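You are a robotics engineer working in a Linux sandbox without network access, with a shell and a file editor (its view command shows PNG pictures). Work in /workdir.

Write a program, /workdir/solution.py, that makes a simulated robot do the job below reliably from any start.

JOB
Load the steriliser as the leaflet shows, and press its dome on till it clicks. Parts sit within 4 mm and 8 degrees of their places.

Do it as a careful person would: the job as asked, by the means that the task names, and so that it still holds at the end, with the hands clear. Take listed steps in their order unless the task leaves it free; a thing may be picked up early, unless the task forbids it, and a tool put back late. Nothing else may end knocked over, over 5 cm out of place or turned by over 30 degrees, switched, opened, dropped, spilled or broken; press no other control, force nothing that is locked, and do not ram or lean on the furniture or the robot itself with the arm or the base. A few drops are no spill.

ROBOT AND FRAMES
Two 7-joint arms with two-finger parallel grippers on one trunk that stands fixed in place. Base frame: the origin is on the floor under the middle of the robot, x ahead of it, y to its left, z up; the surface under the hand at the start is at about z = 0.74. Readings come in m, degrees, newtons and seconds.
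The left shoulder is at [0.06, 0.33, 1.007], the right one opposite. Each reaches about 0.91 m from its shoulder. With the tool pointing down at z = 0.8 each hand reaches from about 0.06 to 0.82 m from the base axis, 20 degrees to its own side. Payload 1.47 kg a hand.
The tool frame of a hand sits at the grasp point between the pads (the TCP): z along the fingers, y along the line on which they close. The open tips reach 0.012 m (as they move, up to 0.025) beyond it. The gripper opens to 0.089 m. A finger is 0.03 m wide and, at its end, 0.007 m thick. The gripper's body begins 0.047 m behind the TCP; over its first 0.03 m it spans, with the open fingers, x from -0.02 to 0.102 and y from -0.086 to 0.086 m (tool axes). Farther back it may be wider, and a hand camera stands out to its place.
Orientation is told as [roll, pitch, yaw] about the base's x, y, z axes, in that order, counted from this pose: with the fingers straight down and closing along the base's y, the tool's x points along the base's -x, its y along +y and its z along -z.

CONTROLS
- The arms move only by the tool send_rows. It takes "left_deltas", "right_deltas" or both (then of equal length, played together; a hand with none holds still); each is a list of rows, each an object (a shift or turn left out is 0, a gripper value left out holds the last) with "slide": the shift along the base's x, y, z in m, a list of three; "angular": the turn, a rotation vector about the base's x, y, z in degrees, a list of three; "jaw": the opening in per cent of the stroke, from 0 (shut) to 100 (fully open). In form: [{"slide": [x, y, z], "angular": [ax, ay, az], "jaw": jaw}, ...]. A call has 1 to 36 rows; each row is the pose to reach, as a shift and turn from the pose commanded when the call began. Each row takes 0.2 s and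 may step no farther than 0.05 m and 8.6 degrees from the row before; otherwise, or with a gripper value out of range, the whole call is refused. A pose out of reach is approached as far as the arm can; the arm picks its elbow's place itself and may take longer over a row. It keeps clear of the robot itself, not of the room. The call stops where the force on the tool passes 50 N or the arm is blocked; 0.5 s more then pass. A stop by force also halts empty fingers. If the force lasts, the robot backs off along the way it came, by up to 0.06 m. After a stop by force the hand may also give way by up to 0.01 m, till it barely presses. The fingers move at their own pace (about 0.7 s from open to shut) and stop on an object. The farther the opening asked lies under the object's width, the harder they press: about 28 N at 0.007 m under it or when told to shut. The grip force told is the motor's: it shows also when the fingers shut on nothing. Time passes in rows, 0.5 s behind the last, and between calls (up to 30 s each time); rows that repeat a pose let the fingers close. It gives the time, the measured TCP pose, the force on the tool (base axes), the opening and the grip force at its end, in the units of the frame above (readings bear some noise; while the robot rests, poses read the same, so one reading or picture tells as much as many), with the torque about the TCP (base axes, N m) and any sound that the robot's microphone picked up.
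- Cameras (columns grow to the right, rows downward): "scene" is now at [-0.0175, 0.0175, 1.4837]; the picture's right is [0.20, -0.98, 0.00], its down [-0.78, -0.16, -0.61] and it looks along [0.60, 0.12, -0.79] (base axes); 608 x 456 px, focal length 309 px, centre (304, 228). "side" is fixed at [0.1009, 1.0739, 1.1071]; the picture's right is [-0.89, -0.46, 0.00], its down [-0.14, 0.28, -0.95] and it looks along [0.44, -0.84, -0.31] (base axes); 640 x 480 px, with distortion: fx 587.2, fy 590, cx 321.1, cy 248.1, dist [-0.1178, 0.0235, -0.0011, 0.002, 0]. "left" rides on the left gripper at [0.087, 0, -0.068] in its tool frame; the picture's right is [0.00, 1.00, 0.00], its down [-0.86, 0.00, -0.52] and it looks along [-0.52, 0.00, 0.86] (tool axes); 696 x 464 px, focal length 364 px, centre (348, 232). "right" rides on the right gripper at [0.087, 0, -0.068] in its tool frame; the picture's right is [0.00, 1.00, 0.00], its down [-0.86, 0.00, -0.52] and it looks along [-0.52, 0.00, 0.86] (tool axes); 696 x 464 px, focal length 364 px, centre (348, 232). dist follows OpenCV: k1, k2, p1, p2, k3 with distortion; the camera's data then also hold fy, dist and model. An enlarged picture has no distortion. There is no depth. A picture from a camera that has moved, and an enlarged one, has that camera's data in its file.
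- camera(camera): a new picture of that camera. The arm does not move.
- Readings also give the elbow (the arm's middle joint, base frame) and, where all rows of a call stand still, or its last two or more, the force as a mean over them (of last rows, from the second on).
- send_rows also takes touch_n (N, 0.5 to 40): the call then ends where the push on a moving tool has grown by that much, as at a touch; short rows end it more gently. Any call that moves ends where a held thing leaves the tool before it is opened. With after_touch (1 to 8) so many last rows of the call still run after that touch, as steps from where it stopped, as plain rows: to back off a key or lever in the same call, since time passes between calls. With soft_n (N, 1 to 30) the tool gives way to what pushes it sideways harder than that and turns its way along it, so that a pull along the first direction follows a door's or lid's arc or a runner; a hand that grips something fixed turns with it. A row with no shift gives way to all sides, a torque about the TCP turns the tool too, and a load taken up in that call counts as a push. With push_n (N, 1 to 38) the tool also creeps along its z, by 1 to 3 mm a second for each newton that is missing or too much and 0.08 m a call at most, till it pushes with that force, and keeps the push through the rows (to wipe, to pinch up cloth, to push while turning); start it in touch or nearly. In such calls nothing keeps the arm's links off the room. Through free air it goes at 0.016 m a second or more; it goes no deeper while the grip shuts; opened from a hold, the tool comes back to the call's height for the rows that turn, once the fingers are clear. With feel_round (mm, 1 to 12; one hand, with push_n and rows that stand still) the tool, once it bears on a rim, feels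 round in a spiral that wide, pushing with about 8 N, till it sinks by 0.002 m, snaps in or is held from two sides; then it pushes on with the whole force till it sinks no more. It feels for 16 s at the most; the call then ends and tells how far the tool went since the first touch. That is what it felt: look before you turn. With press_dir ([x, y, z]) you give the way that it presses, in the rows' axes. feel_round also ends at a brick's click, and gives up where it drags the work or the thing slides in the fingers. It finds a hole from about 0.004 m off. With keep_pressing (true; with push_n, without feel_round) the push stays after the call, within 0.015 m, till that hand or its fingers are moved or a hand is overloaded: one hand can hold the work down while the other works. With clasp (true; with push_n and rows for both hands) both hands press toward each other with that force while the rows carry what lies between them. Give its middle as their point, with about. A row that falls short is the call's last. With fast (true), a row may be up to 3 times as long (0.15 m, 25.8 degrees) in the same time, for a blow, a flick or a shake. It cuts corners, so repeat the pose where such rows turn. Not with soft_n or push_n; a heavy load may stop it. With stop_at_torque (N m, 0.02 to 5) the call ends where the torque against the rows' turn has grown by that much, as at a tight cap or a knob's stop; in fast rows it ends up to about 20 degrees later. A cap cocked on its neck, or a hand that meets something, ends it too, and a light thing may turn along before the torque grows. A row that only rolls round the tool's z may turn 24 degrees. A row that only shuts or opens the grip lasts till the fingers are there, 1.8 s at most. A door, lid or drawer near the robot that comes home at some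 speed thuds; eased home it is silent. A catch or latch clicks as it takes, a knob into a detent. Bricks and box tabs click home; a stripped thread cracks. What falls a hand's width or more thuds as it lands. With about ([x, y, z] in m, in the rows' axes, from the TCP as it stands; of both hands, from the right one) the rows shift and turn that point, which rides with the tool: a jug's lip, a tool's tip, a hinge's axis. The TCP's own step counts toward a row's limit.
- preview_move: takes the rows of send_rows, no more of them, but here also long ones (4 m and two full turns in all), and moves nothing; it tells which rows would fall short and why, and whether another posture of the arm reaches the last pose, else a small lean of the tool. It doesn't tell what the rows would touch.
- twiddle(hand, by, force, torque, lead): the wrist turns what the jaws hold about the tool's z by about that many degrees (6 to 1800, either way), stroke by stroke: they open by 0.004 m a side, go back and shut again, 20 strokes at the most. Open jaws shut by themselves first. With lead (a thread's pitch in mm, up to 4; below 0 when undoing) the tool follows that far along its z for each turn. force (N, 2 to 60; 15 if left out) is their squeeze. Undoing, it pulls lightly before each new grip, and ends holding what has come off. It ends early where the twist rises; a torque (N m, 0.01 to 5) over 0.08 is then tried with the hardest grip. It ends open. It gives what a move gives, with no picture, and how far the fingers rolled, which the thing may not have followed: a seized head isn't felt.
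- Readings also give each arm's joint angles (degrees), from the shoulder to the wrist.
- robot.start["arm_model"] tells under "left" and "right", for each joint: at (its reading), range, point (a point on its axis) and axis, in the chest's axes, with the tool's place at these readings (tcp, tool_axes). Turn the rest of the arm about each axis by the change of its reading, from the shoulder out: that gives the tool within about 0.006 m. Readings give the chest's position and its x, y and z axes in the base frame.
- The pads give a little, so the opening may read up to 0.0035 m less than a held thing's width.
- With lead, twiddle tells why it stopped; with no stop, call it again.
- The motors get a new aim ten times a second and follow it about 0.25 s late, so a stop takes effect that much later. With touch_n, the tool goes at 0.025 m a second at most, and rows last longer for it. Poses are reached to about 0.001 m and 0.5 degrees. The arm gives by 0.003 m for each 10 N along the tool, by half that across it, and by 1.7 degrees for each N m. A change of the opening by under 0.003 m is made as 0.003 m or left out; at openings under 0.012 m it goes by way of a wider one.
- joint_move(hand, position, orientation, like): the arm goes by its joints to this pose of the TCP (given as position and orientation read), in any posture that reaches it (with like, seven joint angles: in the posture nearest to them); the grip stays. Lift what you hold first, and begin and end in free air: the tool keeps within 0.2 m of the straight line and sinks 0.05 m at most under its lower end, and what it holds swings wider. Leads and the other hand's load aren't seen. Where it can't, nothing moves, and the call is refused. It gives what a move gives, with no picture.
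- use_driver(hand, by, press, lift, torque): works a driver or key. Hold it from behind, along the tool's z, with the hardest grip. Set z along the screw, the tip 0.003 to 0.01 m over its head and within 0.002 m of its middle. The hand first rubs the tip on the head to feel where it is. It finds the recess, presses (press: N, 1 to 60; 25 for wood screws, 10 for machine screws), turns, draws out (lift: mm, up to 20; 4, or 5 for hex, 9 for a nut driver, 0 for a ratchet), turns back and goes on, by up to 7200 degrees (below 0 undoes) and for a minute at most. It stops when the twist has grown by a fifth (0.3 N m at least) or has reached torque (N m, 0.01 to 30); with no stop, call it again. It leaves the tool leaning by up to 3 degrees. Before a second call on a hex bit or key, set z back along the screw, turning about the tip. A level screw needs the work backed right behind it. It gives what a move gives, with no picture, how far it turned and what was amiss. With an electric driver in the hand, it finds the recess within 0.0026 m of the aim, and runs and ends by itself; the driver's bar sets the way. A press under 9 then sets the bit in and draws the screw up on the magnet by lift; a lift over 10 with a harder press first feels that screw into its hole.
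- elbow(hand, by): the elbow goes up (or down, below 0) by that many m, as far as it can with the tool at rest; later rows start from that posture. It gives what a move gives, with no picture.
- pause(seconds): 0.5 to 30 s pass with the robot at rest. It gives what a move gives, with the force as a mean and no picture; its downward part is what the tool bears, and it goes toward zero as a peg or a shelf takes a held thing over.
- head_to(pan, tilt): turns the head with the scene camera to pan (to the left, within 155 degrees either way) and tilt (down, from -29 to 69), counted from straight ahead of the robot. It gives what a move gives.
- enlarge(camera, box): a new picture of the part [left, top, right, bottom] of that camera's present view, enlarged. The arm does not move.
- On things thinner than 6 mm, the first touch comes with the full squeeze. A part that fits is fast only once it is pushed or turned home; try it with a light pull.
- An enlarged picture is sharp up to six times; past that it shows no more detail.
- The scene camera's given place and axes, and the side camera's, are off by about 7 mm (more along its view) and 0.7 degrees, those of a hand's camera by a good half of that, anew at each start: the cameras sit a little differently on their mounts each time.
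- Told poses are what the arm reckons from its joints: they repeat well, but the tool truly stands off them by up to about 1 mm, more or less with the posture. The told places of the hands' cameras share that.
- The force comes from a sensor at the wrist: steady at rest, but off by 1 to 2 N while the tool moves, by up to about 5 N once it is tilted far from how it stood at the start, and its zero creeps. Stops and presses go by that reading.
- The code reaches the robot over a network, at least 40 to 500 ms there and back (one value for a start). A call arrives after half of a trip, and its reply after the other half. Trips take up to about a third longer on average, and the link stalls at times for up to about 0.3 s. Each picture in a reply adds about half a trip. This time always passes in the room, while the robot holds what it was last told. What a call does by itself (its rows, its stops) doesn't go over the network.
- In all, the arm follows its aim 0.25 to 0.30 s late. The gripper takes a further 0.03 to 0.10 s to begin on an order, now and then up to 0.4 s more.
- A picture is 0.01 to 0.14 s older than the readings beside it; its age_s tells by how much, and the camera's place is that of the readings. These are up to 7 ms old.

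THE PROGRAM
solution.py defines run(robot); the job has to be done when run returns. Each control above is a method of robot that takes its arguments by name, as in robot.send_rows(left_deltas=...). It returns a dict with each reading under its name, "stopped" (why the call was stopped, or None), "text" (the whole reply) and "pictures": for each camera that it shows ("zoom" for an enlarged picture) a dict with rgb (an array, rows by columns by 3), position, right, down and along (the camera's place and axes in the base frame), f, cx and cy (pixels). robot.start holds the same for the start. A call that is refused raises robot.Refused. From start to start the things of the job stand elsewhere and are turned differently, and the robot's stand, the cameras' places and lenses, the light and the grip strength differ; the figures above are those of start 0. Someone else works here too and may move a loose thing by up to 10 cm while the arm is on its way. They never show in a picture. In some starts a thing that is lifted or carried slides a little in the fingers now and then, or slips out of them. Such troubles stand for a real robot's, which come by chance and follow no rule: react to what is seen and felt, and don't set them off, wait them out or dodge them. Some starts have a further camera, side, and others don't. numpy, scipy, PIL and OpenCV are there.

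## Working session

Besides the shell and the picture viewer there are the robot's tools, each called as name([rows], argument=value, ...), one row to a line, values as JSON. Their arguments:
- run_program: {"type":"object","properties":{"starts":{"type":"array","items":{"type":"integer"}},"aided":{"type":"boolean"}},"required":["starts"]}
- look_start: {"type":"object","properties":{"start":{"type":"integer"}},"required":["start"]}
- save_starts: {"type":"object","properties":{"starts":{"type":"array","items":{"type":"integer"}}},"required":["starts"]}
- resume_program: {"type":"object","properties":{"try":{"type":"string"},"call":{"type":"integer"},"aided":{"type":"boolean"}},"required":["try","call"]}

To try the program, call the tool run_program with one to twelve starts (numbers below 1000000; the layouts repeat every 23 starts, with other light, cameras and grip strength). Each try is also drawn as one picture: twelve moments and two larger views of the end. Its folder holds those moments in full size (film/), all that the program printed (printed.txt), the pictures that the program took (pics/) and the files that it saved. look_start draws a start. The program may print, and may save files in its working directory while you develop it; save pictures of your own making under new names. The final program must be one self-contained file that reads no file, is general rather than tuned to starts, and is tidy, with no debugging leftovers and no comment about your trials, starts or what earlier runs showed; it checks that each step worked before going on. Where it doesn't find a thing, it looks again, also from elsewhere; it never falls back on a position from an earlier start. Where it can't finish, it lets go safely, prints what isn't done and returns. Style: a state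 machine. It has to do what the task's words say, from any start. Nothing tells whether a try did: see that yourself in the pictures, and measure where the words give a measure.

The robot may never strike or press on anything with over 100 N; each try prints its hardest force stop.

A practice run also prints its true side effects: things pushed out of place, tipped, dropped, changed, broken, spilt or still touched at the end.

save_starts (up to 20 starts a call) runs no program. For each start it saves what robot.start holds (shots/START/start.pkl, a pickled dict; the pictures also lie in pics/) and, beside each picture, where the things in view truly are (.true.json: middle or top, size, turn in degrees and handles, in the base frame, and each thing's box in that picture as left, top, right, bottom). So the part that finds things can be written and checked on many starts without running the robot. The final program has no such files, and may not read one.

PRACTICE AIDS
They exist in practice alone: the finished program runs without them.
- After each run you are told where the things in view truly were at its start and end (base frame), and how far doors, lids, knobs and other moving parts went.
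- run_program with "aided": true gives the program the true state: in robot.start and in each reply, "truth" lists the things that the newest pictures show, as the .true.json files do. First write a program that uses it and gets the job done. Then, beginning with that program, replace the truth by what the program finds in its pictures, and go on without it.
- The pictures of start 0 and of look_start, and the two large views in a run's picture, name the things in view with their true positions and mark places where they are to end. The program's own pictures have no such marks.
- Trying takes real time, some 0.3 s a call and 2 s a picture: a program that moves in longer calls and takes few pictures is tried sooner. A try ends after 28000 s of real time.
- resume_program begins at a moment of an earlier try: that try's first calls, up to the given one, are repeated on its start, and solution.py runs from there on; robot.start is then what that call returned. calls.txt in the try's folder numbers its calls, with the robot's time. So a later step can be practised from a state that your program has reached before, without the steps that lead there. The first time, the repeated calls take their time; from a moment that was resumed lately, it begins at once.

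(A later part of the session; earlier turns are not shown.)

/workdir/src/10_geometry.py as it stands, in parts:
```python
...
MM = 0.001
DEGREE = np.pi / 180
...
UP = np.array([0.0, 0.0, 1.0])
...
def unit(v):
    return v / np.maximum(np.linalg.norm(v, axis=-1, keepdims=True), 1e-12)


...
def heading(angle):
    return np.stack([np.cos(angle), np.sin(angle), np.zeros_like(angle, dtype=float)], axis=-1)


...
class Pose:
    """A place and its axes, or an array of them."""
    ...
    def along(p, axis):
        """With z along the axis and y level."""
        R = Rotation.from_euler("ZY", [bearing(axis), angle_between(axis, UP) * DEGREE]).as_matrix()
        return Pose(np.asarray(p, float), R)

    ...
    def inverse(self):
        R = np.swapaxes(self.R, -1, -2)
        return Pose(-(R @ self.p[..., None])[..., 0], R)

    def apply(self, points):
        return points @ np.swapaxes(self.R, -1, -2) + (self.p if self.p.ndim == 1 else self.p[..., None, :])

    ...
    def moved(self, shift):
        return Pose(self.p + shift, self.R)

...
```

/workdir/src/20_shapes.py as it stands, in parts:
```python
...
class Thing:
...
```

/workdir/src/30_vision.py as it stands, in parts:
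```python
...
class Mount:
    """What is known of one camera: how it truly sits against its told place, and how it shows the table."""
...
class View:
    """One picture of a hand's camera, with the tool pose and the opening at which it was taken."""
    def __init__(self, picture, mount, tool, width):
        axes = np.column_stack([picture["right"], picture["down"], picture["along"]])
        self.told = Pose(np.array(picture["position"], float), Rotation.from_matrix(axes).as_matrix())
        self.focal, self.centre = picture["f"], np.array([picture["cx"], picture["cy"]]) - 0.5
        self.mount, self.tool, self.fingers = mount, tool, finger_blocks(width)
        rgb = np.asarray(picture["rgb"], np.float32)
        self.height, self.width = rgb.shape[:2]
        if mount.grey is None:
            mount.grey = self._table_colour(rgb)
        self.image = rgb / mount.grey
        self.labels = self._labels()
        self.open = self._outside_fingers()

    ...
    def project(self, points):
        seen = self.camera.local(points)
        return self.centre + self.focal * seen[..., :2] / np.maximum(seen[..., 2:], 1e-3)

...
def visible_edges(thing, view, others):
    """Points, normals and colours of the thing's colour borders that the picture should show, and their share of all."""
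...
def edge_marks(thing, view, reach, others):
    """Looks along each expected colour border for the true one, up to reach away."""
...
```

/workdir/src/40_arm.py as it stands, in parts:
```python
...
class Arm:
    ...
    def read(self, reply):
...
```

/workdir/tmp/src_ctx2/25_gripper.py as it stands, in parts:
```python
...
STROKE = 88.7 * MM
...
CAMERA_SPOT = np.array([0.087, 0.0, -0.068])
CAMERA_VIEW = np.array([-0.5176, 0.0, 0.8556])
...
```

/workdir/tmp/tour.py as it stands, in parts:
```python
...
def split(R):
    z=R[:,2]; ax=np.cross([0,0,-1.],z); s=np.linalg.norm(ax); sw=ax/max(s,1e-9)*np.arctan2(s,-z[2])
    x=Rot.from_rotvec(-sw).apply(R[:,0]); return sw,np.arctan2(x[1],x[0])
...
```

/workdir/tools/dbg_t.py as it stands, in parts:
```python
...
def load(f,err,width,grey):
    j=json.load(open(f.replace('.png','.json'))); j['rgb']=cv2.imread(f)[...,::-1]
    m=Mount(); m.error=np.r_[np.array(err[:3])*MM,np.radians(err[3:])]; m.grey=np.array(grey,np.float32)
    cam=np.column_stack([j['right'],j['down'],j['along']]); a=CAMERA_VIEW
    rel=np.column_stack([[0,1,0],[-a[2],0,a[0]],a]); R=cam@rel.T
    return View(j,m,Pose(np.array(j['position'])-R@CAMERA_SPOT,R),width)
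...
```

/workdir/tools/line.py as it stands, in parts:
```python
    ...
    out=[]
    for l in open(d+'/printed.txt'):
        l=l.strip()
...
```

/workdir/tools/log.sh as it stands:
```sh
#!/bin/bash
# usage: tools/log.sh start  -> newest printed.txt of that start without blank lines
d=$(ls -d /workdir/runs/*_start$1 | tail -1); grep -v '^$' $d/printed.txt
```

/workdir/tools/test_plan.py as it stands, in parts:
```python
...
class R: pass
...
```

run_program(starts=[0,1,3,4,5,6,7,8,9,10,11,12], aided=true)

```text
start 0: the program ran to its end; ended at 1587 s after 901 calls; force stops 0; side effects: none; picture: runs/016_start0/film.png
truly, at the start (base frame, m): steriliser base middle [0.634, 0.176, 0.761], turned 57.0 degrees; peg rack middle [0.652, 0.513, 0.779], turned -158.0 degrees; upturned bottle middle [0.414, 0.637, 0.765], turned -180.0 degrees; bottle collar middle [0.35, 0.238, 0.75], turned 72.0 degrees; latex teat middle [0.459, -0.075, 0.759], turned -162.0 degrees; upturned bottle middle [0.425, 0.428, 0.806], turned -65.0 degrees; bottle collar middle [0.4, 0.033, 0.75], turned 27.0 degrees; latex teat middle [0.366, -0.238, 0.759], turned -18.0 degrees; upturned bottle middle [0.37, 0.337, 0.796], turned -156.0 degrees; bottle collar middle [0.443, -0.245, 0.75], turned -83.0 degrees; latex teat middle [0.479, -0.381, 0.759], turned -117.0 degrees; soother middle [0.425, 0.264, 0.776], turned -90.0 degrees; soother middle [0.492, 0.065, 0.754], turned -97.0 degrees; steriliser dome middle [0.646, -0.201, 0.819], turned 85.0 degrees; draining board middle [0.425, 0.35, 0.76], turned -90.0 degrees
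truly, at the end (base frame, m): steriliser base middle [0.634, 0.176, 0.761], turned 57.0 degrees; peg rack middle [0.634, 0.175, 0.797], turned 175.0 degrees; upturned bottle middle [0.414, 0.637, 0.765], turned -180.0 degrees; bottle collar middle [0.64, 0.244, 0.772], turned 107.0 degrees; latex teat middle [0.679, 0.121, 0.801], turned -155.0 degrees; upturned bottle middle [0.425, 0.428, 0.806], turned -65.0 degrees; bottle collar middle [0.679, 0.121, 0.772], turned 63.0 degrees; latex teat middle [0.641, 0.244, 0.801], turned -13.0 degrees; upturned bottle middle [0.37, 0.337, 0.796], turned -156.0 degrees; bottle collar middle [0.58, 0.13, 0.772], turned -33.0 degrees; latex teat middle [0.581, 0.131, 0.801], turned -23.0 degrees; soother middle [0.688, 0.219, 0.788], turned -89.0 degrees; soother middle [0.588, 0.228, 0.788], turned -169.0 degrees; steriliser dome middle [0.646, -0.201, 0.819], turned 85.0 degrees; draining board middle [0.425, 0.35, 0.76], turned -90.0 degrees

start 1: the program ran to its end; ended at 1118 s after 613 calls; force stops 0; side effects: none; picture: runs/016_start1/film.png
truly, at the start (base frame, m): steriliser base middle [0.639, 0.047, 0.761], turned -81.0 degrees; peg rack middle [0.649, 0.346, 0.779], turned 1.0 degrees; upturned bottle middle [0.545, 0.497, 0.796], turned -8.0 degrees; bottle collar middle [0.437, -0.076, 0.75], turned -161.0 degrees; latex teat middle [0.496, -0.425, 0.759], turned -51.0 degrees; upturned bottle middle [0.334, 0.292, 0.796], turned 74.0 degrees; bottle collar middle [0.362, -0.093, 0.75], turned -132.0 degrees; latex teat middle [0.503, -0.489, 0.759], turned 149.0 degrees; upturned bottle middle [0.398, 0.01, 0.796], turned -55.0 degrees; bottle collar middle [0.47, -0.279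, 0.75], turned 39.0 degrees; latex teat middle [0.494, -0.157, 0.759], turned 99.0 degrees; soother middle [0.465, 0.237, 0.759], turned -40.0 degrees; soother middle [0.468, 0.357, 0.759], turned -98.0 degrees; steriliser dome middle [0.68, -0.255, 0.819], turned -104.0 degrees; draining board middle [0.425, 0.25, 0.76], turned -90.0 degrees
truly, at the end (base frame, m): steriliser base middle [0.639, 0.047, 0.761], turned -81.0 degrees; peg rack middle [0.638, 0.046, 0.797], turned -18.0 degrees; upturned bottle middle [0.705, 0.023, 0.818], turned -64.0 degrees; bottle collar middle [0.7, 0.076, 0.772], turned -105.0 degrees; latex teat middle [0.608, 0.108, 0.801], turned 12.0 degrees; upturned bottle middle [0.573, 0.068, 0.818], turned 56.0 degrees; bottle collar middle [0.616, -0.021, 0.772], turned -93.0 degrees; latex teat middle [0.616, -0.02, 0.801], turned 157.0 degrees; upturned bottle middle [0.661, 0.113, 0.818], turned -23.0 degrees; bottle collar middle [0.607, 0.107, 0.772], turned 84.0 degrees; latex teat middle [0.702, 0.077, 0.801], turned 92.0 degrees; soother middle [0.671, -0.016, 0.788], turned -179.0 degrees; soother middle [0.577, 0.014, 0.788], turned 105.0 degrees; steriliser dome middle [0.639, 0.047, 0.849], turned -79.0 degrees; draining board middle [0.425, 0.25, 0.76], turned -90.0 degrees

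start 3: the program ran to its end; ended at 824 s after 475 calls; force stops 0; side effects: none; picture: runs/016_start3/film.png
truly, at the start (base frame, m): steriliser base middle [0.743, 0.059, 0.761], turned -77.0 degrees; peg rack middle [0.771, 0.343, 0.779], turned -85.0 degrees; upturned bottle middle [0.555, 0.515, 0.796], turned 83.0 degrees; bottle collar middle [0.518, 0.006, 0.75], turned -128.0 degrees; latex teat middle [0.537, -0.379, 0.759], turned 175.0 degrees; upturned bottle middle [0.461, 0.158, 0.796], turned 95.0 degrees; bottle collar middle [0.513, -0.207, 0.75], turned 12.0 degrees; latex teat middle [0.464, -0.071, 0.759], turned 53.0 degrees; upturned bottle middle [0.554, 0.293, 0.806], turned 150.0 degrees; bottle collar middle [0.524, -0.294, 0.75], turned 160.0 degrees; latex teat middle [0.548, -0.436, 0.759], turned -162.0 degrees; soother middle [0.467, 0.079, 0.763], turned -104.0 degrees; soother middle [0.525, 0.082, 0.776], turned -90.0 degrees; steriliser dome middle [0.723, -0.233, 0.819], turned -89.0 degrees; draining board middle [0.525, 0.25, 0.76], turned -90.0 degrees
truly, at the end (base frame, m): steriliser base middle [0.744, 0.059, 0.761], turned -77.0 degrees; peg rack middle [0.743, 0.06, 0.797], turned -105.0 degrees; upturned bottle middle [0.811, 0.041, 0.818], turned -1.0 degrees; bottle collar middle [0.778, -0.001, 0.772], turned -154.0 degrees; latex teat middle [0.675, 0.078, 0.801], turned -88.0 degrees; upturned bottle middle [0.727, -0.008, 0.818], turned 54.0 degrees; bottle collar middle [0.675, 0.077, 0.772], turned 11.0 degrees; latex teat middle [0.805, 0.095, 0.801], turned 42.0 degrees; upturned bottle middle [0.763, 0.128, 0.818], turned 99.0 degrees; bottle collar middle [0.804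, 0.095, 0.772], turned -126.0 degrees; latex teat middle [0.779, 0.0, 0.801], turned -170.0 degrees; soother middle [0.683, 0.025, 0.788], turned -10.0 degrees; soother middle [0.708, 0.12, 0.788], turned -79.0 degrees; steriliser dome middle [0.744, 0.059, 0.849], turned -50.0 degrees

start 4: the program did not end by itself; ended at 486 s after 287 calls; force stops 0; side effects: none; picture: runs/016_start4/film.png
truly, at the start (base frame, m): steriliser base middle [0.76, 0.191, 0.761], turned 87.0 degrees; peg rack middle [0.807, 0.545, 0.779], turned 176.0 degrees; upturned bottle middle [0.515, 0.351, 0.796], turned 87.0 degrees; bottle collar middle [0.552, 0.136, 0.75], turned -9.0 degrees; latex teat middle [0.603, -0.265, 0.759], turned 113.0 degrees; upturned bottle middle [0.652, 0.64, 0.796], turned 172.0 degrees; bottle collar middle [0.538, -0.055, 0.75], turned -72.0 degrees; latex teat middle [0.65, -0.168, 0.759], turned 99.0 degrees; upturned bottle middle [0.675, 0.386, 0.764], turned -84.0 degrees; bottle collar middle [0.669, -0.002, 0.75], turned -166.0 degrees; latex teat middle [0.637, -0.07, 0.759], turned 101.0 degrees; soother middle [0.552, 0.494, 0.772], turned -81.0 degrees; soother middle [0.62, 0.481, 0.759], turned -92.0 degrees; steriliser dome middle [0.871, -0.079, 0.819], turned -82.0 degrees; draining board middle [0.575, 0.4, 0.76], turned -90.0 degrees
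truly, at the end (base frame, m): steriliser base middle [0.76, 0.191, 0.761], turned 87.0 degrees; peg rack middle [0.76, 0.191, 0.797], turned 157.0 degrees; upturned bottle middle [0.515, 0.351, 0.796], turned 87.0 degrees; bottle collar middle [0.696, 0.164, 0.772], turned 88.0 degrees; latex teat middle [0.696, 0.165, 0.801], turned 117.0 degrees; upturned bottle middle [0.652, 0.64, 0.796], turned 172.0 degrees; bottle collar middle [0.787, 0.127, 0.772], turned -66.0 degrees; latex teat middle [0.787, 0.126, 0.801], turned 110.0 degrees; upturned bottle middle [0.675, 0.386, 0.764], turned -84.0 degrees; bottle collar middle [0.788, 0.256, 0.772], turned -171.0 degrees; latex teat middle [0.788, 0.256, 0.801], turned 150.0 degrees; soother middle [0.824, 0.218, 0.788], turned -79.0 degrees; soother middle [0.734, 0.256, 0.788], turned 137.0 degrees; steriliser dome middle [0.871, -0.079, 0.819], turned -82.0 degrees; draining board middle [0.575, 0.4, 0.76], turned -90.0 degrees; leaflet middle [1.079, 0.306, 0.873], turned -81.0 degrees
01, -0.1659, 0.775] w0.0224 g4.3 F[-1.2, 1.2, 0.5] 
    held#189 teat e[-0.7 1.6 -1.4] T0/0 moved[-0.1 1.0 -1.9] 0.2deg s0.81 n1
    held#193 teat e[-0.9 1.9 -1.4] T2/0 moved[-0.0 0.1 0.5] 1.9deg s0.55 n15
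    fit#193 rack e[0.3 1.8 0.3] T0/0 y0.3 moved[0.3 0.2 0.1] 0.0deg s1.00
    fit#202 teat e[0.1 1.6 -0.8] T0/0 moved[0.3 0.0 0.5] 0.0deg s1.00
MOVE #202 t355 left teat at [ 0.603 -0.265  0.759] T0 -> [0.696 0.166 0.782] T0 merit -11.6 r12.7 open 38 att [-49.   0.  30.] cpu0.5
APPROACH #202 t355
    fit#207 teat e[0.4 1.5 0.4] T0/0 moved[0.3 1.2 0.2] 0.0deg s1.00
      #215 send_ l n1 p[0.6028, -0.2634, 0.7749] w0.0224 g3.3 F[-0.5, 0.9, 1.1] 
    held#217 teat e[0.1 1.7 -2.0] T0/0 moved[-0.0 1.1 -1.7] 0.3deg s0.81 n1
    held#219 teat e[-1.4 1.7 -2.0] T0/0 moved[-0.4 0.2 -0.8] 0.5deg s0.62 n1
    fit#219 rack e[0.0 1.6 -0.1] T0/0 y0.4 moved[-0.3 -0.2 -0.4] 0.1deg s0.86
    fit#227 teat e[-0.7 1.0 -1.5] T0/0 moved[0.3 -0.1 0.6] 0.0deg s1.00
INSPECT #227 t392
    rack off0.3 T0; collar off0.7 T0; collar off0.4 T0; collar off0.6 T0; teat off1.1 T0; teat off1.2 T0; teat off1.0 T0
MOVE #233 t402 left soother at [0.551 0.496 0.774] T0 -> [0.825 0.219 0.768] T0 merit -11.9 r20 open 53 att [-18.  -0.  20.] cpu2.3
APPROACH #233 t402
    fit#236 soother e[-0.3 0.9 1.8] T0/0 moved[0.6 -0.6 -0.1] 0.0deg s0.98
      #242 send_ l n1 p[0.5465, 0.4963, 0.7943] w0.0396 g19.4 F[-0.9, 0.7, 0.2] 
    held#244 soother e[-1.1 0.5 0.7] T0/0 moved[0.1 0.8 -1.0] 0.4deg s0.97 n1
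    held#249 soother e[-0.1 1.2 0.4] T0/0 moved[-0.3 -0.0 0.8] 0.1deg s0.97 n1
    fit#249 rack e[0.4 1.7 0.5] T0/0 y0.4 moved[0.2 -0.0 0.9] 0.1deg s1.00
    fit#255 soother e[0.7 1.2 2.3] T0/0 moved[0.2 -0.0 0.3] 0.0deg s0.98
MOVE #255 t438 left soother at [0.62  0.483 0.76 ] T41 -> [0.734 0.257 0.769] T0 merit -11.7 r20 open 53 att [147.  -0. -21.] cpu0.7
APPROACH #255 t438
    fit#258 soother e[-1.0 1.3 1.4] T40/40 moved[-0.8 -0.2 0.3] 0.7deg s1.00
      #266 send_ l n1 p[0.616, 0.4842, 0.7822] w0.0396 g19.3 F[-0.9, 0.7, -0.1] 
    held#268 soother e[-0.6 0.3 0.0] T39/40 moved[1.3 0.5 -1.0] 0.8deg s0.90 n1
    held#272 soother e[0.1 0.7 0.5] T1/1 moved[0.6 1.8 -0.1] 0.7deg s0.93 n1
    fit#272 rack e[0.3 1.7 0.0] T0/0 y0.4 moved[-0.0 0.0 -0.5] 0.1deg s0.90
    fit#281 soother e[0.0 1.9 2.0] T1/0 moved[-0.1 0.4 0.2] 0.0deg s0.98
INSPECT #281 t476
    rack off0.4 T0; collar off0.7 T0; collar off0.5 T0; collar off0.6 T0; teat off1.0 T0; soother off2.0 T0; teat off1.2 T0; teat off0.9 T0; soother off1.8 T0

start 5: the program ran to its end; ended at 352 s after 206 calls; force stops 0; side effects: none; picture: runs/016_start5/film.png
truly, at the start (base frame, m): steriliser base middle [0.679, 0.174, 0.761], turned -96.0 degrees; peg rack middle [0.702, 0.576, 0.779], turned -83.0 degrees; upturned bottle middle [0.498, 0.527, 0.806], turned -93.0 degrees; bottle collar middle [0.501, 0.118, 0.75], turned -84.0 degrees; latex teat middle [0.453, -0.249, 0.759], turned 83.0 degrees; upturned bottle middle [0.41, 0.554, 0.796], turned 2.0 degrees; bottle collar middle [0.45, 0.05, 0.75], turned -89.0 degrees; latex teat middle [0.461, -0.159, 0.759], turned 114.0 degrees; upturned bottle middle [0.646, 0.389, 0.796], turned 26.0 degrees; bottle collar middle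 [0.559, -0.148, 0.75], turned -87.0 degrees; latex teat middle [0.547, -0.024, 0.759], turned 162.0 degrees; soother middle [0.482, 0.635, 0.763], turned -7.0 degrees; soother middle [0.421, 0.222, 0.763], turned -38.0 degrees; steriliser dome middle [0.741, -0.145, 0.819], turned 109.0 degrees; draining board middle [0.49, 0.367, 0.76], turned -93.0 degrees
truly, at the end (base frame, m): steriliser base middle [0.679, 0.174, 0.761], turned -96.0 degrees; peg rack middle [0.68, 0.174, 0.797], turned -118.0 degrees; upturned bottle middle [0.498, 0.527, 0.806], turned -93.0 degrees; bottle collar middle [0.7, 0.106, 0.772], turned -174.0 degrees; latex teat middle [0.7, 0.106, 0.801], turned 96.0 degrees; upturned bottle middle [0.41, 0.554, 0.796], turned 2.0 degrees; bottle collar middle [0.618, 0.207, 0.772], turned -33.0 degrees; latex teat middle [0.747, 0.194, 0.801], turned 131.0 degrees; upturned bottle middle [0.646, 0.389, 0.796], turned 26.0 degrees; bottle collar middle [0.747, 0.193, 0.772], turned -31.0 degrees; latex teat middle [0.576, 0.002, 0.751], turned 123.0 degrees; soother middle [0.482, 0.635, 0.763], turned -7.0 degrees; soother middle [0.421, 0.222, 0.763], turned -38.0 degrees; steriliser dome middle [0.741, -0.145, 0.819], turned 109.0 degrees; draining board middle [0.49, 0.367, 0.76], turned -93.0 degrees

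start 6: the program ran to its end; ended at 721 s after 455 calls; force stops 0; side effects: none; picture: runs/016_start6/film.png
truly, at the start (base frame, m): steriliser base middle [0.65, 0.15, 0.761], turned -90.0 degrees; peg rack middle [0.669, 0.384, 0.779], turned -179.0 degrees; upturned bottle middle [0.607, 0.539, 0.796], turned 136.0 degrees; bottle collar middle [0.5, -0.118, 0.75], turned 66.0 degrees; latex teat middle [0.421, -0.012, 0.759], turned 42.0 degrees; upturned bottle middle [0.604, 0.49, 0.765], turned 96.0 degrees; bottle collar middle [0.474, 0.074, 0.75], turned 59.0 degrees; latex teat middle [0.543, -0.201, 0.759], turned 63.0 degrees; upturned bottle middle [0.409, 0.291, 0.796], turned -5.0 degrees; bottle collar middle [0.5, -0.044, 0.75], turned 111.0 degrees; latex teat middle [0.436, -0.231, 0.759], turned 12.0 degrees; soother middle [0.4, 0.191, 0.763], turned -97.0 degrees; soother middle [0.492, 0.234, 0.772], turned 63.0 degrees; steriliser dome middle [0.733, -0.177, 0.819], turned -85.0 degrees; draining board middle [0.475, 0.35, 0.76], turned -90.0 degrees
truly, at the end (base frame, m): steriliser base middle [0.65, 0.15, 0.761], turned -90.0 degrees; peg rack middle [0.652, 0.15, 0.797], turned 163.0 degrees; upturned bottle middle [0.72, 0.13, 0.818], turned 100.0 degrees; bottle collar middle [0.685, 0.088, 0.772], turned 92.0 degrees; latex teat middle [0.686, 0.088, 0.801], turned 20.0 degrees; upturned bottle middle [0.585, 0.17, 0.818], turned 39.0 degrees; bottle collar middle [0.672, 0.217, 0.772], turned 126.0 degrees; latex teat middle [0.59, 0.116, 0.801], turned 46.0 degrees; upturned bottle middle [0.633, 0.083, 0.818], turned -23.0 degrees; bottle collar middle [0.59, 0.117, 0.772], turned 136.0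 degrees; latex teat middle [0.672, 0.217, 0.801], turned 53.0 degrees; soother middle [0.713, 0.182, 0.788], turned -88.0 degrees; soother middle [0.619, 0.211, 0.788], turned 73.0 degrees; steriliser dome middle [0.65, 0.15, 0.849], turned -76.0 degrees; draining board middle [0.475, 0.35, 0.76], turned -90.0 degrees

start 7: the program ran to its end; ended at 938 s after 527 calls; force stops 0; side effects: none; picture: runs/016_start7/film.png
truly, at the start (base frame, m): steriliser base middle [0.742, 0.113, 0.761], turned -97.0 degrees; peg rack middle [0.799, 0.48, 0.779], turned 83.0 degrees; upturned bottle middle [0.525, 0.46, 0.806], turned -90.0 degrees; bottle collar middle [0.455, 0.209, 0.75], turned 81.0 degrees; latex teat middle [0.577, -0.206, 0.759], turned 62.0 degrees; upturned bottle middle [0.525, 0.378, 0.806], turned -65.0 degrees; bottle collar middle [0.502, -0.174, 0.75], turned -106.0 degrees; latex teat middle [0.612, -0.367, 0.759], turned -139.0 degrees; upturned bottle middle [0.5, 0.042, 0.796], turned -41.0 degrees; bottle collar middle [0.567, -0.053, 0.75], turned 88.0 degrees; latex teat middle [0.522, -0.298, 0.759], turned -35.0 degrees; soother middle [0.458, 0.506, 0.763], turned -16.0 degrees; soother middle [0.638, 0.287, 0.763], turned -32.0 degrees; steriliser dome middle [0.762, -0.195, 0.819], turned -180.0 degrees; draining board middle [0.525, 0.3, 0.76], turned -90.0 degrees
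truly, at the end (base frame, m): steriliser base middle [0.743, 0.112, 0.761], turned -97.0 degrees; peg rack middle [0.744, 0.112, 0.797], turned 60.0 degrees; upturned bottle middle [0.711, 0.052, 0.818], turned -133.0 degrees; bottle collar middle [0.676, 0.094, 0.772], turned 118.0 degrees; latex teat middle [0.805, 0.078, 0.801], turned 62.0 degrees; upturned bottle middle [0.685, 0.147, 0.818], turned -83.0 degrees; bottle collar middle [0.805, 0.078, 0.772], turned -41.0 degrees; latex teat middle [0.677, 0.095, 0.801], turned -58.0 degrees; upturned bottle middle [0.781, 0.173, 0.818], turned 7.0 degrees; bottle collar middle [0.726, 0.18, 0.772], turned 92.0 degrees; latex teat middle [0.727, 0.18, 0.801], turned 2.0 degrees; soother middle [0.763, 0.045, 0.788], turned -2.0 degrees; soother middle [0.812, 0.131, 0.788], turned -81.0 degrees; steriliser dome middle [0.743, 0.112, 0.849], turned -131.0 degrees; draining board middle [0.525, 0.3, 0.76], turned -90.0 degrees

start 8: the program ran to its end; ended at 602 s after 319 calls; force stops 0; side effects: none; picture: runs/016_start8/film.png
truly, at the start (base frame, m): steriliser base middle [0.735, 0.213, 0.761], turned -94.0 degrees; peg rack middle [0.748, 0.512, 0.779], turned -77.0 degrees; upturned bottle middle [0.501, 0.554, 0.806], turned 160.0 degrees; bottle collar middle [0.528, 0.134, 0.75], turned -111.0 degrees; latex teat middle [0.567, -0.224, 0.759], turned -3.0 degrees; upturned bottle middle [0.481, 0.285, 0.796], turned -82.0 degrees; bottle collar middle [0.504, 0.046, 0.75], turned -167.0 degrees; latex teat middle [0.599, -0.15, 0.759], turned -147.0 degrees; upturned bottle middle [0.654, 0.348, 0.764], turned 90.0 degrees; bottle collar middle [0.559, -0.056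, 0.75], turned 171.0 degrees; latex teat middle [0.574, 0.025, 0.759], turned 174.0 degrees; soother middle [0.491, 0.385, 0.763], turned 99.0 degrees; soother middle [0.494, 0.218, 0.763], turned -28.0 degrees; steriliser dome middle [0.839, -0.08, 0.819], turned 176.0 degrees; draining board middle [0.536, 0.414, 0.76], turned -88.0 degrees
truly, at the end (base frame, m): steriliser base middle [0.735, 0.213, 0.761], turned -94.0 degrees; peg rack middle [0.735, 0.213, 0.797], turned -97.0 degrees; upturned bottle middle [0.805, 0.204, 0.818], turned 92.0 degrees; bottle collar middle [0.665, 0.221, 0.772], turned -67.0 degrees; latex teat middle [0.666, 0.221, 0.801], turned -8.0 degrees; upturned bottle middle [0.745, 0.282, 0.818], turned -88.0 degrees; bottle collar middle [0.778, 0.158, 0.772], turned -145.0 degrees; latex teat middle [0.778, 0.157, 0.801], turned -156.0 degrees; upturned bottle middle [0.654, 0.348, 0.764], turned 90.0 degrees; bottle collar middle [0.79, 0.256, 0.772], turned -126.0 degrees; latex teat middle [0.79, 0.256, 0.801], turned 145.0 degrees; soother middle [0.692, 0.267, 0.788], turned 85.0 degrees; soother middle [0.68, 0.169, 0.788], turned 0.0 degrees; steriliser dome middle [0.839, -0.08, 0.819], turned 176.0 degrees; draining board middle [0.536, 0.414, 0.76], turned -88.0 degrees

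start 9: the program ran to its end; ended at 1546 s after 788 calls; force stops 0; side effects: none; picture: runs/016_start9/film.png
truly, at the start (base frame, m): steriliser base middle [0.634, 0.114, 0.761], turned -102.0 degrees; peg rack middle [0.655, 0.409, 0.779], turned -10.0 degrees; upturned bottle middle [0.478, 0.419, 0.796], turned -59.0 degrees; bottle collar middle [0.412, 0.041, 0.75], turned -26.0 degrees; latex teat middle [0.409, -0.188, 0.759], turned -127.0 degrees; upturned bottle middle [0.476, 0.498, 0.796], turned -170.0 degrees; bottle collar middle [0.466, -0.402, 0.75], turned 103.0 degrees; latex teat middle [0.455, -0.325, 0.759], turned -103.0 degrees; upturned bottle middle [0.503, 0.343, 0.765], turned -81.0 degrees; bottle collar middle [0.38, -0.081, 0.75], turned -117.0 degrees; latex teat middle [0.401, -0.405, 0.759], turned -151.0 degrees; soother middle [0.347, 0.153, 0.763], turned 69.0 degrees; soother middle [0.346, 0.359, 0.763], turned 143.0 degrees; steriliser dome middle [0.641, -0.195, 0.819], turned 19.0 degrees; draining board middle [0.389, 0.323, 0.76], turned -89.0 degrees
truly, at the end (base frame, m): steriliser base middle [0.635, 0.114, 0.761], turned -102.0 degrees; peg rack middle [0.635, 0.113, 0.797], turned -29.0 degrees; upturned bottle middle [0.669, 0.174, 0.818], turned -78.0 degrees; bottle collar middle [0.702, 0.132, 0.772], turned -6.0 degrees; latex teat middle [0.703, 0.132, 0.801], turned -103.0 degrees; upturned bottle middle [0.695, 0.08, 0.818], turned 143.0 degrees; bottle collar middle [0.601, 0.052, 0.772], turned 147.0 degrees; latex teat middle [0.617, 0.18, 0.801], turned -96.0 degrees; upturned bottle middle [0.574, 0.147, 0.818], turned -102.0 degrees; bottle collar middle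 [0.616, 0.18, 0.772], turned -99.0 degrees; latex teat middle [0.601, 0.053, 0.801], turned -41.0 degrees; soother middle [0.653, 0.046, 0.788], turned 66.0 degrees; soother middle [0.569, 0.094, 0.788], turned 117.0 degrees; steriliser dome middle [0.635, 0.114, 0.849], turned 28.0 degrees; draining board middle [0.389, 0.323, 0.76], turned -89.0 degrees

start 10: the program ran to its end; ended at 704 s after 392 calls; force stops 0; side effects: none; picture: runs/016_start10/film.png
truly, at the start (base frame, m): steriliser base middle [0.627, 0.095, 0.761], turned 179.0 degrees; peg rack middle [0.663, 0.395, 0.779], turned -93.0 degrees; upturned bottle middle [0.426, 0.327, 0.806], turned 150.0 degrees; bottle collar middle [0.457, -0.028, 0.75], turned 166.0 degrees; latex teat middle [0.453, -0.302, 0.759], turned 72.0 degrees; upturned bottle middle [0.48, 0.518, 0.796], turned -180.0 degrees; bottle collar middle [0.409, -0.24, 0.75], turned 174.0 degrees; latex teat middle [0.505, -0.456, 0.759], turned 142.0 degrees; upturned bottle middle [0.371, 0.166, 0.796], turned 91.0 degrees; bottle collar middle [0.42, -0.383, 0.75], turned -11.0 degrees; latex teat middle [0.476, -0.184, 0.759], turned -7.0 degrees; soother middle [0.352, 0.074, 0.763], turned -95.0 degrees; soother middle [0.424, 0.044, 0.763], turned 69.0 degrees; steriliser dome middle [0.654, -0.208, 0.819], turned 160.0 degrees; draining board middle [0.425, 0.25, 0.76], turned -90.0 degrees
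truly, at the end (base frame, m): steriliser base middle [0.627, 0.095, 0.761], turned 179.0 degrees; peg rack middle [0.629, 0.095, 0.797], turned -125.0 degrees; upturned bottle middle [0.687, 0.055, 0.818], turned 128.0 degrees; bottle collar middle [0.641, 0.026, 0.772], turned 170.0 degrees; latex teat middle [0.571, 0.134, 0.801], turned 91.0 degrees; upturned bottle middle [0.67, 0.152, 0.818], turned 140.0 degrees; bottle collar middle [0.697, 0.107, 0.772], turned -93.0 degrees; latex teat middle [0.642, 0.026, 0.801], turned -133.0 degrees; upturned bottle middle [0.59, 0.036, 0.818], turned 91.0 degrees; bottle collar middle [0.573, 0.134, 0.772], turned 123.0 degrees; latex teat middle [0.698, 0.107, 0.801], turned 7.0 degrees; soother middle [0.616, 0.164, 0.788], turned -64.0 degrees; soother middle [0.56, 0.082, 0.788], turned 108.0 degrees; steriliser dome middle [0.627, 0.095, 0.849], turned -177.0 degrees; draining board middle [0.425, 0.25, 0.76], turned -90.0 degrees

start 11: the program ran to its end; ended at 1132 s after 660 calls; force stops 0; side effects: none; picture: runs/016_start11/film.png
truly, at the start (base frame, m): steriliser base middle [0.718, 0.216, 0.761], turned -103.0 degrees; peg rack middle [0.747, 0.517, 0.779], turned -96.0 degrees; upturned bottle middle [0.596, 0.628, 0.765], turned 124.0 degrees; bottle collar middle [0.552, 0.001, 0.75], turned -33.0 degrees; latex teat middle [0.499, -0.34, 0.759], turned 44.0 degrees; upturned bottle middle [0.584, 0.417, 0.796], turned -63.0 degrees; bottle collar middle [0.562, -0.083, 0.75], turned -76.0 degrees; latex teat middle [0.644, -0.284, 0.759], turned -31.0 degrees; upturned bottle middle [0.459, 0.332, 0.796], turned 75.0 degrees; bottle collar middle [0.557,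 -0.237, 0.75], turned 50.0 degrees; latex teat middle [0.478, 0.026, 0.759], turned -56.0 degrees; soother middle [0.531, 0.308, 0.772], turned -11.0 degrees; soother middle [0.451, 0.23, 0.763], turned 90.0 degrees; steriliser dome middle [0.737, -0.073, 0.819], turned 90.0 degrees; draining board middle [0.525, 0.35, 0.76], turned -90.0 degrees
truly, at the end (base frame, m): steriliser base middle [0.718, 0.216, 0.761], turned -103.0 degrees; peg rack middle [0.719, 0.217, 0.797], turned -115.0 degrees; upturned bottle middle [0.517, -0.091, 0.796], turned -150.0 degrees; bottle collar middle [0.743, 0.15, 0.772], turned -6.0 degrees; latex teat middle [0.743, 0.15, 0.801], turned 61.0 degrees; upturned bottle middle [0.783, 0.187, 0.818], turned -113.0 degrees; bottle collar middle [0.784, 0.24, 0.772], turned -44.0 degrees; latex teat middle [0.656, 0.247, 0.801], turned -80.0 degrees; upturned bottle middle [0.75, 0.28, 0.818], turned 67.0 degrees; bottle collar middle [0.656, 0.247, 0.772], turned 127.0 degrees; latex teat middle [0.786, 0.24, 0.801], turned -28.0 degrees; soother middle [0.696, 0.283, 0.788], turned -12.0 degrees; soother middle [0.652, 0.194, 0.788], turned 94.0 degrees; steriliser dome middle [0.737, -0.073, 0.819], turned 90.0 degrees; draining board middle [0.525, 0.35, 0.76], turned -90.0 degrees

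start 12: the program ran to its end; ended at 526 s after 293 calls; force stops 0; side effects: none; picture: runs/016_start12/film.png
truly, at the start (base frame, m): steriliser base middle [0.671, 0.166, 0.761], turned -164.0 degrees; peg rack middle [0.741, 0.501, 0.779], turned -173.0 degrees; upturned bottle middle [0.522, 0.639, 0.796], turned -51.0 degrees; bottle collar middle [0.464, 0.073, 0.75], turned 139.0 degrees; latex teat middle [0.42, -0.153, 0.759], turned 90.0 degrees; upturned bottle middle [0.426, 0.606, 0.796], turned 20.0 degrees; bottle collar middle [0.477, -0.281, 0.75], turned 137.0 degrees; latex teat middle [0.475, -0.006, 0.759], turned 174.0 degrees; upturned bottle middle [0.475, 0.346, 0.806], turned -40.0 degrees; bottle collar middle [0.475, -0.163, 0.75], turned 93.0 degrees; latex teat middle [0.492, -0.076, 0.759], turned -3.0 degrees; soother middle [0.548, 0.272, 0.76], turned 68.0 degrees; soother middle [0.404, 0.15, 0.763], turned 105.0 degrees; steriliser dome middle [0.693, -0.146, 0.819], turned -79.0 degrees; draining board middle [0.475, 0.35, 0.76], turned -90.0 degrees
truly, at the end (base frame, m): steriliser base middle [0.671, 0.166, 0.761], turned -164.0 degrees; peg rack middle [0.672, 0.167, 0.797], turned 156.0 degrees; upturned bottle middle [0.522, 0.639, 0.796], turned -51.0 degrees; bottle collar middle [0.607, 0.142, 0.772], turned 155.0 degrees; latex teat middle [0.697, 0.102, 0.801], turned 109.0 degrees; upturned bottle middle [0.426, 0.606, 0.796], turned 20.0 degrees; bottle collar middle [0.697, 0.102, 0.772], turned -113.0 degrees; latex teat middle [0.701, 0.231, 0.801], turned -12.0 degrees; upturned bottle middle [0.475, 0.346, 0.806], turned -40.0 degrees; bottle collar middle [0.7, 0.232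, 0.772], turned 71.0 degrees; latex teat middle [0.607, 0.143, 0.801], turned -12.0 degrees; soother middle [0.738, 0.193, 0.788], turned 21.0 degrees; soother middle [0.404, 0.15, 0.763], turned 105.0 degrees; steriliser dome middle [0.693, -0.146, 0.819], turned -79.0 degrees; draining board middle [0.475, 0.35, 0.76], turned -90.0 degrees
```

```bash
cd /workdir && python3 tools/line.py 16
```

```text
0: R !grasp@34:stopped in row 4 (left hand): he! Lra R c c c t t t' s s59' b Lbo Mbo b Lbo Mbo b Lbo Mbo b Lbo Mbo b Lbo Mbo b Lbo Mbo b Lbo Mbo b Lbo Mbo b Lbo Mbo b Lbo Mbo b Lbo Mbo b Lbo Mbo b Lbo Mbo b Lbo Mbo b Lbo Mbo b Lbo Mbo b Lbo Mbo b Lbo Mbo b Lbo Mbo b Lbo Mbo b Lbo Mbo b Lbo Mbo b Lbo Mbo b Lbo Mbo b Lbo Mbo b Lbo Mbo b Lbo Mbo b Lbo Mbo b Lbo Mbo b Lbo Mbo b Lbo Mbo b Lbo Mbo b Lbo Mbo b Lbo Mbo b Lbo Mbo b Lbo Mbo b Lbo | WATCHDOG | END 901 1586.8 cpu 454 real 1820
1: R !carry@37:stopped in row 1 (left hand): he! Lra R c c' c t !grasp@165:fingers did not close on part! Lte t t' t' s41' s41 !set_down@315:part met something on way down! b b b D' !set_down@428:part met something on way down! !set_down@436:part met something on way down! !set_down@447:part met something on way down! ASIDE D' D' !set_down@474:part met something on way down! !set_down@482:part met something on way down! !set_down@490:part met something on way down! ASIDE ~thud !carry@496:stopped in row 5 (right hand): h! Ldo D' !set_down@522:part met something on way down! !set_down@530:part met something on way down! !set_down@538:part met something on way down! ASIDE D' !set_down@567:part met something on way down! P ~snap | DONE | END 613 1118.0 cpu 117 real 1331
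3: R c c' c t t' !set_down@174:arm does not reach its pose! t' s s b Lbo b Lbo b Lbo b Lbo b Lbo b' Lbo D' P ~snap | DONE | END 475 823.4 cpu 136 real 1029
4: R c c c t !carry@141:part cannot be made out in finge! ASIDE t t t s s41
5: R c c c t !grasp@142:stopped in row 4 (left hand): he! Lte t t | Not done: teat, soother, bottle, dome, dome not clicked home | END 206 352.0 cpu 56 real 469
6: R c c c t t t' s s b b b b88>90 b89>90 b89 !carry@339:it found no way there; nothing m! !carry@343:it found no way there; nothing m! !carry@349:part cannot be made out in finge! ASIDE Lbo b D' P ~snap | DONE | END 453 720.8 cpu 103 real 915
7: R c c c t t t' s s b Lbo b Lbo b Lbo Mbo b !carry@320:part cannot be made out in finge! !set_down@329:part met something on way down! Lbo b Lbo Mbo b Lbo Mbo b Lbo Mbo b Lbo Mbo b Lbo Mbo b Lbo D' P ~snap | DONE | END 527 937.8 cpu 137 real 1135
8: Mbo R c c c t t t s s b Lbo b Lbo | Not done: bottle, dome, dome not clicked home | END 319 602.1 cpu 79 real 723
9: R c c c' t t t' s s b b b89 !carry@317:part cannot be made out in finge! !carry@320:part cannot be made out in finge! !carry@323:part cannot be made out in finge! ASIDE Lbo b Lbo D' !set_down@390:part met something on way down! !set_down@399:part met something on way down! !set_down@407:part met something on way down! ASIDE D' !set_down@437:part met something on way down! D D !set_down@471:part met something on way down! !set_down@480:part met something on way down! !set_down@488:part met something on way down! ASIDE D D !set_down@521:part met something on way down! !set_down@530:part met something on way down! D D D D D !set_down@612:part met something on way down! !set_down@619:part met something on way down! !set_down@628:part met something on way down! ASIDE D D D D !set_down@683:part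 met something on way down! !set_down@692:part met something on way down! D D D D !set_down@746:part met something on way down! P ~snap | DONE | END 788 1545.3 cpu 143 real 1892
10: R c c c' t t' t' s s b b b D' P ~snap | DONE | END 392 704.0 cpu 97 real 889
11: R c c c t t t !carry@191:part cannot be made out in finge! !carry@196:part cannot be made out in finge! !carry@199:part cannot be made out in finge! ASIDE t t !grasp@249:stopped in row 1 (left hand): he! Lte t !grasp@267:fingers did not close on part! Lte t' !grasp@290:stopped in row 1 (right hand): h! s s b Lbo b Lbo b b88 b90 !carry@432:part cannot be made out in finge! !carry@435:part cannot be made out in finge! !carry@438:part cannot be made out in finge! ASIDE Lbo Mbo b b9 b15 !set_down@485:part met something on way down! !set_down@496:part met something on way down! !set_down@505:part met something on way down! ASIDE b !set_down@537:part met something on way down! !set_down@544:part met something on way down! !set_down@551:part met something on way down! ASIDE b !set_down@579:part met something on way down! !set_down@585:part met something on way down! !set_down@591:part met something on way down! ASIDE b !set_down@625:part met something on way down! !set_down@634:part met something on way down! !set_down@644:part met something on way down! ASIDE | Not done: bottle, dome, dome not clicked home | END 660 1132.1 cpu 133 real 1383
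12: R c Lso c c c t !grasp@149:fingers did not close on part! Lte t t t s130>72' s60 | Not done: soother, bottle, dome, dome not clicked home | END 293 526.0 cpu 70 real 637
```

```bash
cd /workdir && tools/log.sh 1 | awk '/MOVE.*dome/{p=1} p' | cut -c1-150 | head -24; echo ...; tools/log.sh 1 | tail -22 | cut -c1-150; echo; tools/log.sh 9 | awk '/MOVE.*dome/{p=1} p' | cut -c1-150 | head -16
```

```text
MOVE #412 t749 right dome at [ 0.679 -0.255  0.819] T0 -> [0.638 0.048 0.77 ] T0 merit -7.5 r18 open 49 att [ 6. -0. 20.] cpu2.7
APPROACH #412 t749
    fit#417 dome e[-1.1 0.3 -0.2] T0/0 moved[0.2 0.2 0.0] 0.0deg s1.00
      #421 send_ r n1 p[0.6743, -0.2554, 0.9015] w0.0353 g21.6 F[-0.6, -1.2, -0.3] 
    held#423 dome e[-2.7 -0.3 -0.5] T1/0 moved[-2.1 -0.0 0.0] 1.3deg s0.94 n1
    held#427 dome e[-3.1 -2.4 -0.5] T0/2 moved[-0.3 -0.1 -0.1] 0.3deg s0.98 n1
      #428 send_ r n29 p[0.6336, 0.0442, 0.9407] w0.0349 g21.2 F[0.2, -0.6, -2.1] TOUCH
set_down interrupted: the part met something on the way down
RECOVER #428 t786
    held#431 dome e[-3.6 -2.3 -0.7] T0/2 moved[-0.1 -0.0 0.1] 0.3deg s0.98 n1
    held#435 dome e[-3.3 -2.0 -0.2] T0/2 moved[0.4 0.3 -0.9] 0.3deg s0.95 n1
      #436 send_ r n29 p[0.6343, 0.0444, 0.9403] w0.0349 g21.0 F[-0.1, -0.8, -1.1] TOUCH
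set_down interrupted: the part met something on the way down
RECOVER #436 t801
    held#439 dome e[-3.1 -2.0 -0.8] T0/3 moved[-0.1 0.2 0.7] 0.2deg s1.00 n1
    held#443 dome e[-2.6 -2.2 -1.0] T0/2 moved[0.5 0.0 -0.1] 0.5deg s0.94 n1
      #447 send_ r n29 p[0.6341, 0.0447, 0.9405] w0.0349 g21.0 F[0.1, -0.9, -1.8] TOUCH
set_down interrupted: the part met something on the way down
RECOVER #447 t818
SET_ASIDE #449 t821
    held#450 dome e[-3.2 -2.0 -0.8] T0/2 moved[-0.2 -0.2 0.4] 0.2deg s0.98 n1
    held#454 dome e[-4.5 -0.6 -0.1] T0/2 moved[-0.9 -0.1 -0.7] 0.3deg s0.92 n1
      #456 send_ r n22 p[0.6758, -0.2613, 0.9055] w0.0349 g20.7 F[0.3, -0.7, -2.4] TOUCH
MOVE #459 t838 right dome at [ 0.68  -0.26   0.819] T0 -> [0.638 0.048 0.77 ] T0 merit -7.5 r18 open 49 att [15. -0. 20.] cpu2.2
...
APPROACH #551 t1006
    fit#554 dome e[-1.9 -0.3 -0.1] T0/0 moved[-0.9 -1.3 -0.1] 0.0deg s1.00
      #558 send_ r n1 p[0.6744, -0.2631, 0.9019] w0.0353 g21.9 F[0.1, -0.7, -0.4] 
    held#560 dome e[-2.9 -0.4 0.2] T1/0 moved[-1.1 0.1 0.3] 1.0deg s0.91 n1
    held#564 dome e[-3.1 -1.1 -0.2] T0/1 moved[-1.7 -0.8 -0.9] 0.4deg s0.87 n1
      #567 send_ r n29 p[0.6343, 0.045, 0.9407] w0.0349 g21.1 F[0.4, -1.3, -1.1] TOUCH
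set_down interrupted: the part met something on the way down
RECOVER #567 t1036
    held#570 dome e[-3.1 -1.3 -0.1] T0/2 moved[0.6 0.1 0.4] 0.3deg s0.94 n1
    held#574 dome e[-3.0 -1.3 -0.0] T0/2 moved[-0.2 -0.1 -0.6] 0.1deg s0.89 n1
      #576 send_ r n6 p[0.6328, 0.0443, 0.9366] w0.0349 g21.5 F[0.5, -0.7, -2.0] TOUCH
INSPECT #579 t1057
    collar off0.5 T0; collar off1.0 T0; collar off0.8 T0; soother off2.1 T0; soother off2.1 T0; bottle off1.2 T0; bottle off1.5 T1; teat off1.7 T0; bo
PRESS #588 t1073
      #589 send_ l n1 p[0.6383, 0.1278, 1.011] w0.0 g20.9 F[0.1, 0.4, -0.1] 
      #591 send_ l n19 p[0.6382, 0.0469, 0.9537] w0.0 g20.9 F[0.0, 0.4, 0.6] TOUCH
      #604 send_ l n3 p[0.6386, 0.0469, 0.9527] w0.0 g21.5 F[-8.6, 5.3, 31.4]  heard: snap
INSPECT #605 t1102
    collar off0.5 T0; collar off1.0 T0; collar off0.8 T0; soother off2.1 T0; soother off2.1 T0; bottle off1.2 T0; bottle off1.5 T1; teat off1.7 T0; bo
FINISH #612 t1114
Done: the steriliser is loaded and its dome has clicked.
END 613 1118.0 cpu 117 real 1331

MOVE #373 t731 right dome at [ 0.641 -0.194  0.819] T0 -> [0.635 0.114 0.77 ] T0 merit -7.9 r18 open 49 att [17.  0. 20.] cpu2.9
APPROACH #373 t731
    fit#377 dome e[0.0 0.9 -0.3] T0/0 moved[0.2 -0.1 -0.2] 0.0deg s1.00
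      #380 send_ r n1 p[0.6337, -0.196, 0.9005] w0.0357 g21.6 F[-0.8, 0.0, -0.2] 
    held#382 dome e[-1.8 -0.4 -1.3] T2/0 moved[-2.8 -0.8 -0.2] 2.2deg s0.94 n1
    held#386 dome e[-2.9 -2.0 -1.0] T1/2 moved[-0.8 -0.7 -0.2] 1.0deg s0.90 n1
      #390 send_ r n30 p[0.628, 0.1098, 0.9382] w0.0357 g21.8 F[0.0, -0.1, -1.8] TOUCH
set_down interrupted: the part met something on the way down
RECOVER #390 t772
    held#393 dome e[-3.6 -1.6 -1.3] T0/3 moved[0.1 0.0 -0.3] 0.1deg s1.00 n1
    held#397 dome e[-3.1 -1.7 -1.2] T0/3 moved[-0.3 -0.2 -0.1] 0.1deg s0.90 n1
      #399 send_ r n30 p[0.628, 0.1096, 0.9379] w0.0357 g22.4 F[-0.7, -0.6, 0.4] TOUCH
set_down interrupted: the part met something on the way down
RECOVER #399 t789
    held#402 dome e[-3.7 -2.3 -1.6] T0/3 moved[0.0 -0.1 -0.1] 0.1deg s0.95 n1
    held#406 dome e[-2.8 -1.5 -2.1] T0/4 moved[-0.1 0.2 -0.3] 0.3deg s0.93 n1
```

```bash
cd /workdir && ls runs/016_start9/pics | sort -n | tail -5; for s in 0 1 3 9 10 11; do tools/log.sh $s | grep mounts | tail -1; done; python3 - <<'EOF'
import glob,os,re
for s in (9,1):
    calls=[l.split() for l in open(f'/workdir/runs/016_start{s}/calls.txt')]
    cams=[int(c[0]) for c in calls if len(c)>3 and c[3]=='camera']
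    pics=sorted(glob.glob(f'/workdir/runs/016_start{s}/pics/*.png'),key=lambda p:int(os.path.basename(p).split('_')[0]))
    print(len(cams),len(pics),[os.path.basename(p) for p in pics[:7]],cams[:4])
EOF
```

```text
843_left.png
845_left.json
845_left.png
847_left.json
847_left.png
    mounts ['[-1.0 1.0 -1.5 0.0 0.1 -0.4]', '[-2.4 -3.3 0.8 -0.2 0.1 0.1]']
    mounts ['[3.1 0.2 -2.7 0.1 -0.2 -0.1]', '[0.8 0.3 -3.9 0.2 0.2 0.1]']
    mounts ['[-0.4 0.9 -2.3 0.7 -0.1 -0.3]', '[2.1 0.8 3.6 0.5 0.1 -0.1]']
    mounts ['[-1.6 4.4 1.1 -0.1 -0.0 -0.1]', '[-2.4 -5.1 1.3 -0.3 0.1 -0.1]']
    mounts ['[-3.9 0.5 2.0 0.2 -0.3 0.2]', '[3.2 3.9 3.7 0.0 0.5 0.1]']
    mounts ['[-4.0 3.1 -6.4 -0.0 -0.2 -0.2]', '[-1.9 -1.6 -6.5 -0.0 -0.2 -0.2]']
164 168 ['000_scene.png', '000_left.png', '000_right.png', '000_side.png', '001_left.png', '002_right.png', '005_right.png'] [1, 2, 4, 6]
126 130 ['000_scene.png', '000_left.png', '000_right.png', '000_side.png', '001_left.png', '002_right.png', '006_right.png'] [1, 2, 5, 7]
```

```bash
cd /workdir && cat > tools/off.py <<'EOF'
"""offline access to a try's pictures: V(run,start,call,width)"""
import sys,pickle,glob,time,os,json,re
for _f in sorted(glob.glob('/workdir/src/[0-9]*.py')): exec(compile(open(_f).read(),_f,'exec'))
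_M={}
def folder(run,start): return f'/workdir/runs/{run:03d}_start{start}'
def cams(run,start):
    d=folder(run,start)
    calls=[int(l.split()[0]) for l in open(d+'/calls.txt') if l.split()[-1]=='camera']
    pics=[p for p in sorted(glob.glob(d+'/pics/*.png'),key=lambda p:int(os.path.basename(p).split('_')[0])) if not os.path.basename(p).startswith('000')]
    return dict(zip(calls,pics))
def _pic(p):
    j=json.load(open(p[:-4]+'.json')); j['rgb']=cv2.imread(p)[...,::-1]; return j
_CAM=Pose(CAMERA_SPOT,np.column_stack([[0,1,0],np.cross(CAMERA_VIEW,[0,1,0]),CAMERA_VIEW]))
def _view(p,mount,width):
    j=_pic(p); R=Rotation.from_matrix(np.column_stack([j['right'],j['down'],j['along']])).as_matrix()
    return View(j,mount,Pose(np.array(j['position']),R)*_CAM.inverse(),width)
def mounts(run,start):
    if (run,start) not in _M:
        l=[l for l in open(folder(run,start)+'/printed.txt') if 'mounts' in l][-1]; M={}
        for side,t in zip(('left','right'),re.findall(r"'\[(.*?)\]'",l)):
            m=M[side]=Mount(); _view([p for p in cams(run,start).values() if side in p][0],m,STROKE)
            e=np.array(t.split(),float); m.error=np.r_[e[:3]*MM,e[3:]*DEGREE]
        _M[run,start]=M
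    return _M[run,start]
def V(run,start,call,width=None):
    p=cams(run,start)[call]; return _view(p,mounts(run,start)['left' if 'left' in p else 'right'],width or STROKE)
def draw(view,things=(),reach=None,others=(),gain=85,zoom=1,box=None):
    im=np.clip(view.image*gain,0,255).astype(np.uint8)[...,::-1].copy()
    im=cv2.resize(im,None,fx=zoom,fy=zoom,interpolation=cv2.INTER_CUBIC)
    def dots(pts,c):
        for u,v in (view.project(pts)+.5)*zoom: 
            if abs(u)<1e4 and abs(v)<1e4: cv2.circle(im,(int(u),int(v)),1 if zoom>1 else 0,c,-1)
    for t in things:
        dots(visible_edges(t,view,others)[0],(0,255,255))
        if t.kind is bottle_kind: dots(t.pose.apply(16.5*MM*heading(np.arange(0,6.3,.3))),(255,255,0))
        if reach:
            m=edge_marks(t,view,reach*MM,others); dots(m.points+m.normals*m.gaps[:,None],(0,0,255))
    return im if box is None else im[int(box[1]*zoom):int(box[3]*zoom),int(box[0]*zoom):int(box[2]*zoom)]
def around(view,point,half,**k):
    u,v=view.project(np.array(point)); u=np.clip(u,half,view.width-half); v=np.clip(v,half,view.height-half)
    return draw(view,box=(int(u-half),int(v-half),int(u-half)+2*half,int(v-half)+2*half),**k)
def sheet(ims,cols,out='/workdir/tmp/m.png'):
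    h=max(i.shape[0] for i in ims); w=max(i.shape[1] for i in ims); M=np.zeros(((len(ims)+cols-1)//cols*h,cols*w,3),np.uint8)
    for k,i in enumerate(ims): M[k//cols*h:k//cols*h+i.shape[0],k%cols*w:k%cols*w+i.shape[1]]=i
    cv2.imwrite(out,M)
def at(kind,middle,axis=UP):
    p=Pose.along(np.array(middle,float),unit(np.array(axis,float))); return Thing(kind,p.moved(-p.R@kind.shape.middle))
EOF
cat > tmp/a.py <<'EOF'
exec(open('tools/off.py').read())
v0=V(16,9,377,.06); v1=V(16,9,382,.0357); v2=V(16,9,386,.0357)
print(v1.tool.p)
d0=at(dome_kind,[.641,-.195,.819]); d1=Thing(dome_kind,d0.pose.moved([0,0,v1.tool.p[2]-.9005]))
d2=Thing(dome_kind,v2.tool*v1.tool.inverse()*d1.pose)
sheet([draw(v0,[d0],6),draw(v1,[d1],6),draw(v2,[d2],6)],2)
EOF
python3 tmp/a.py
```

```text
[ 0.63416596 -0.19549242  0.95042799]
```

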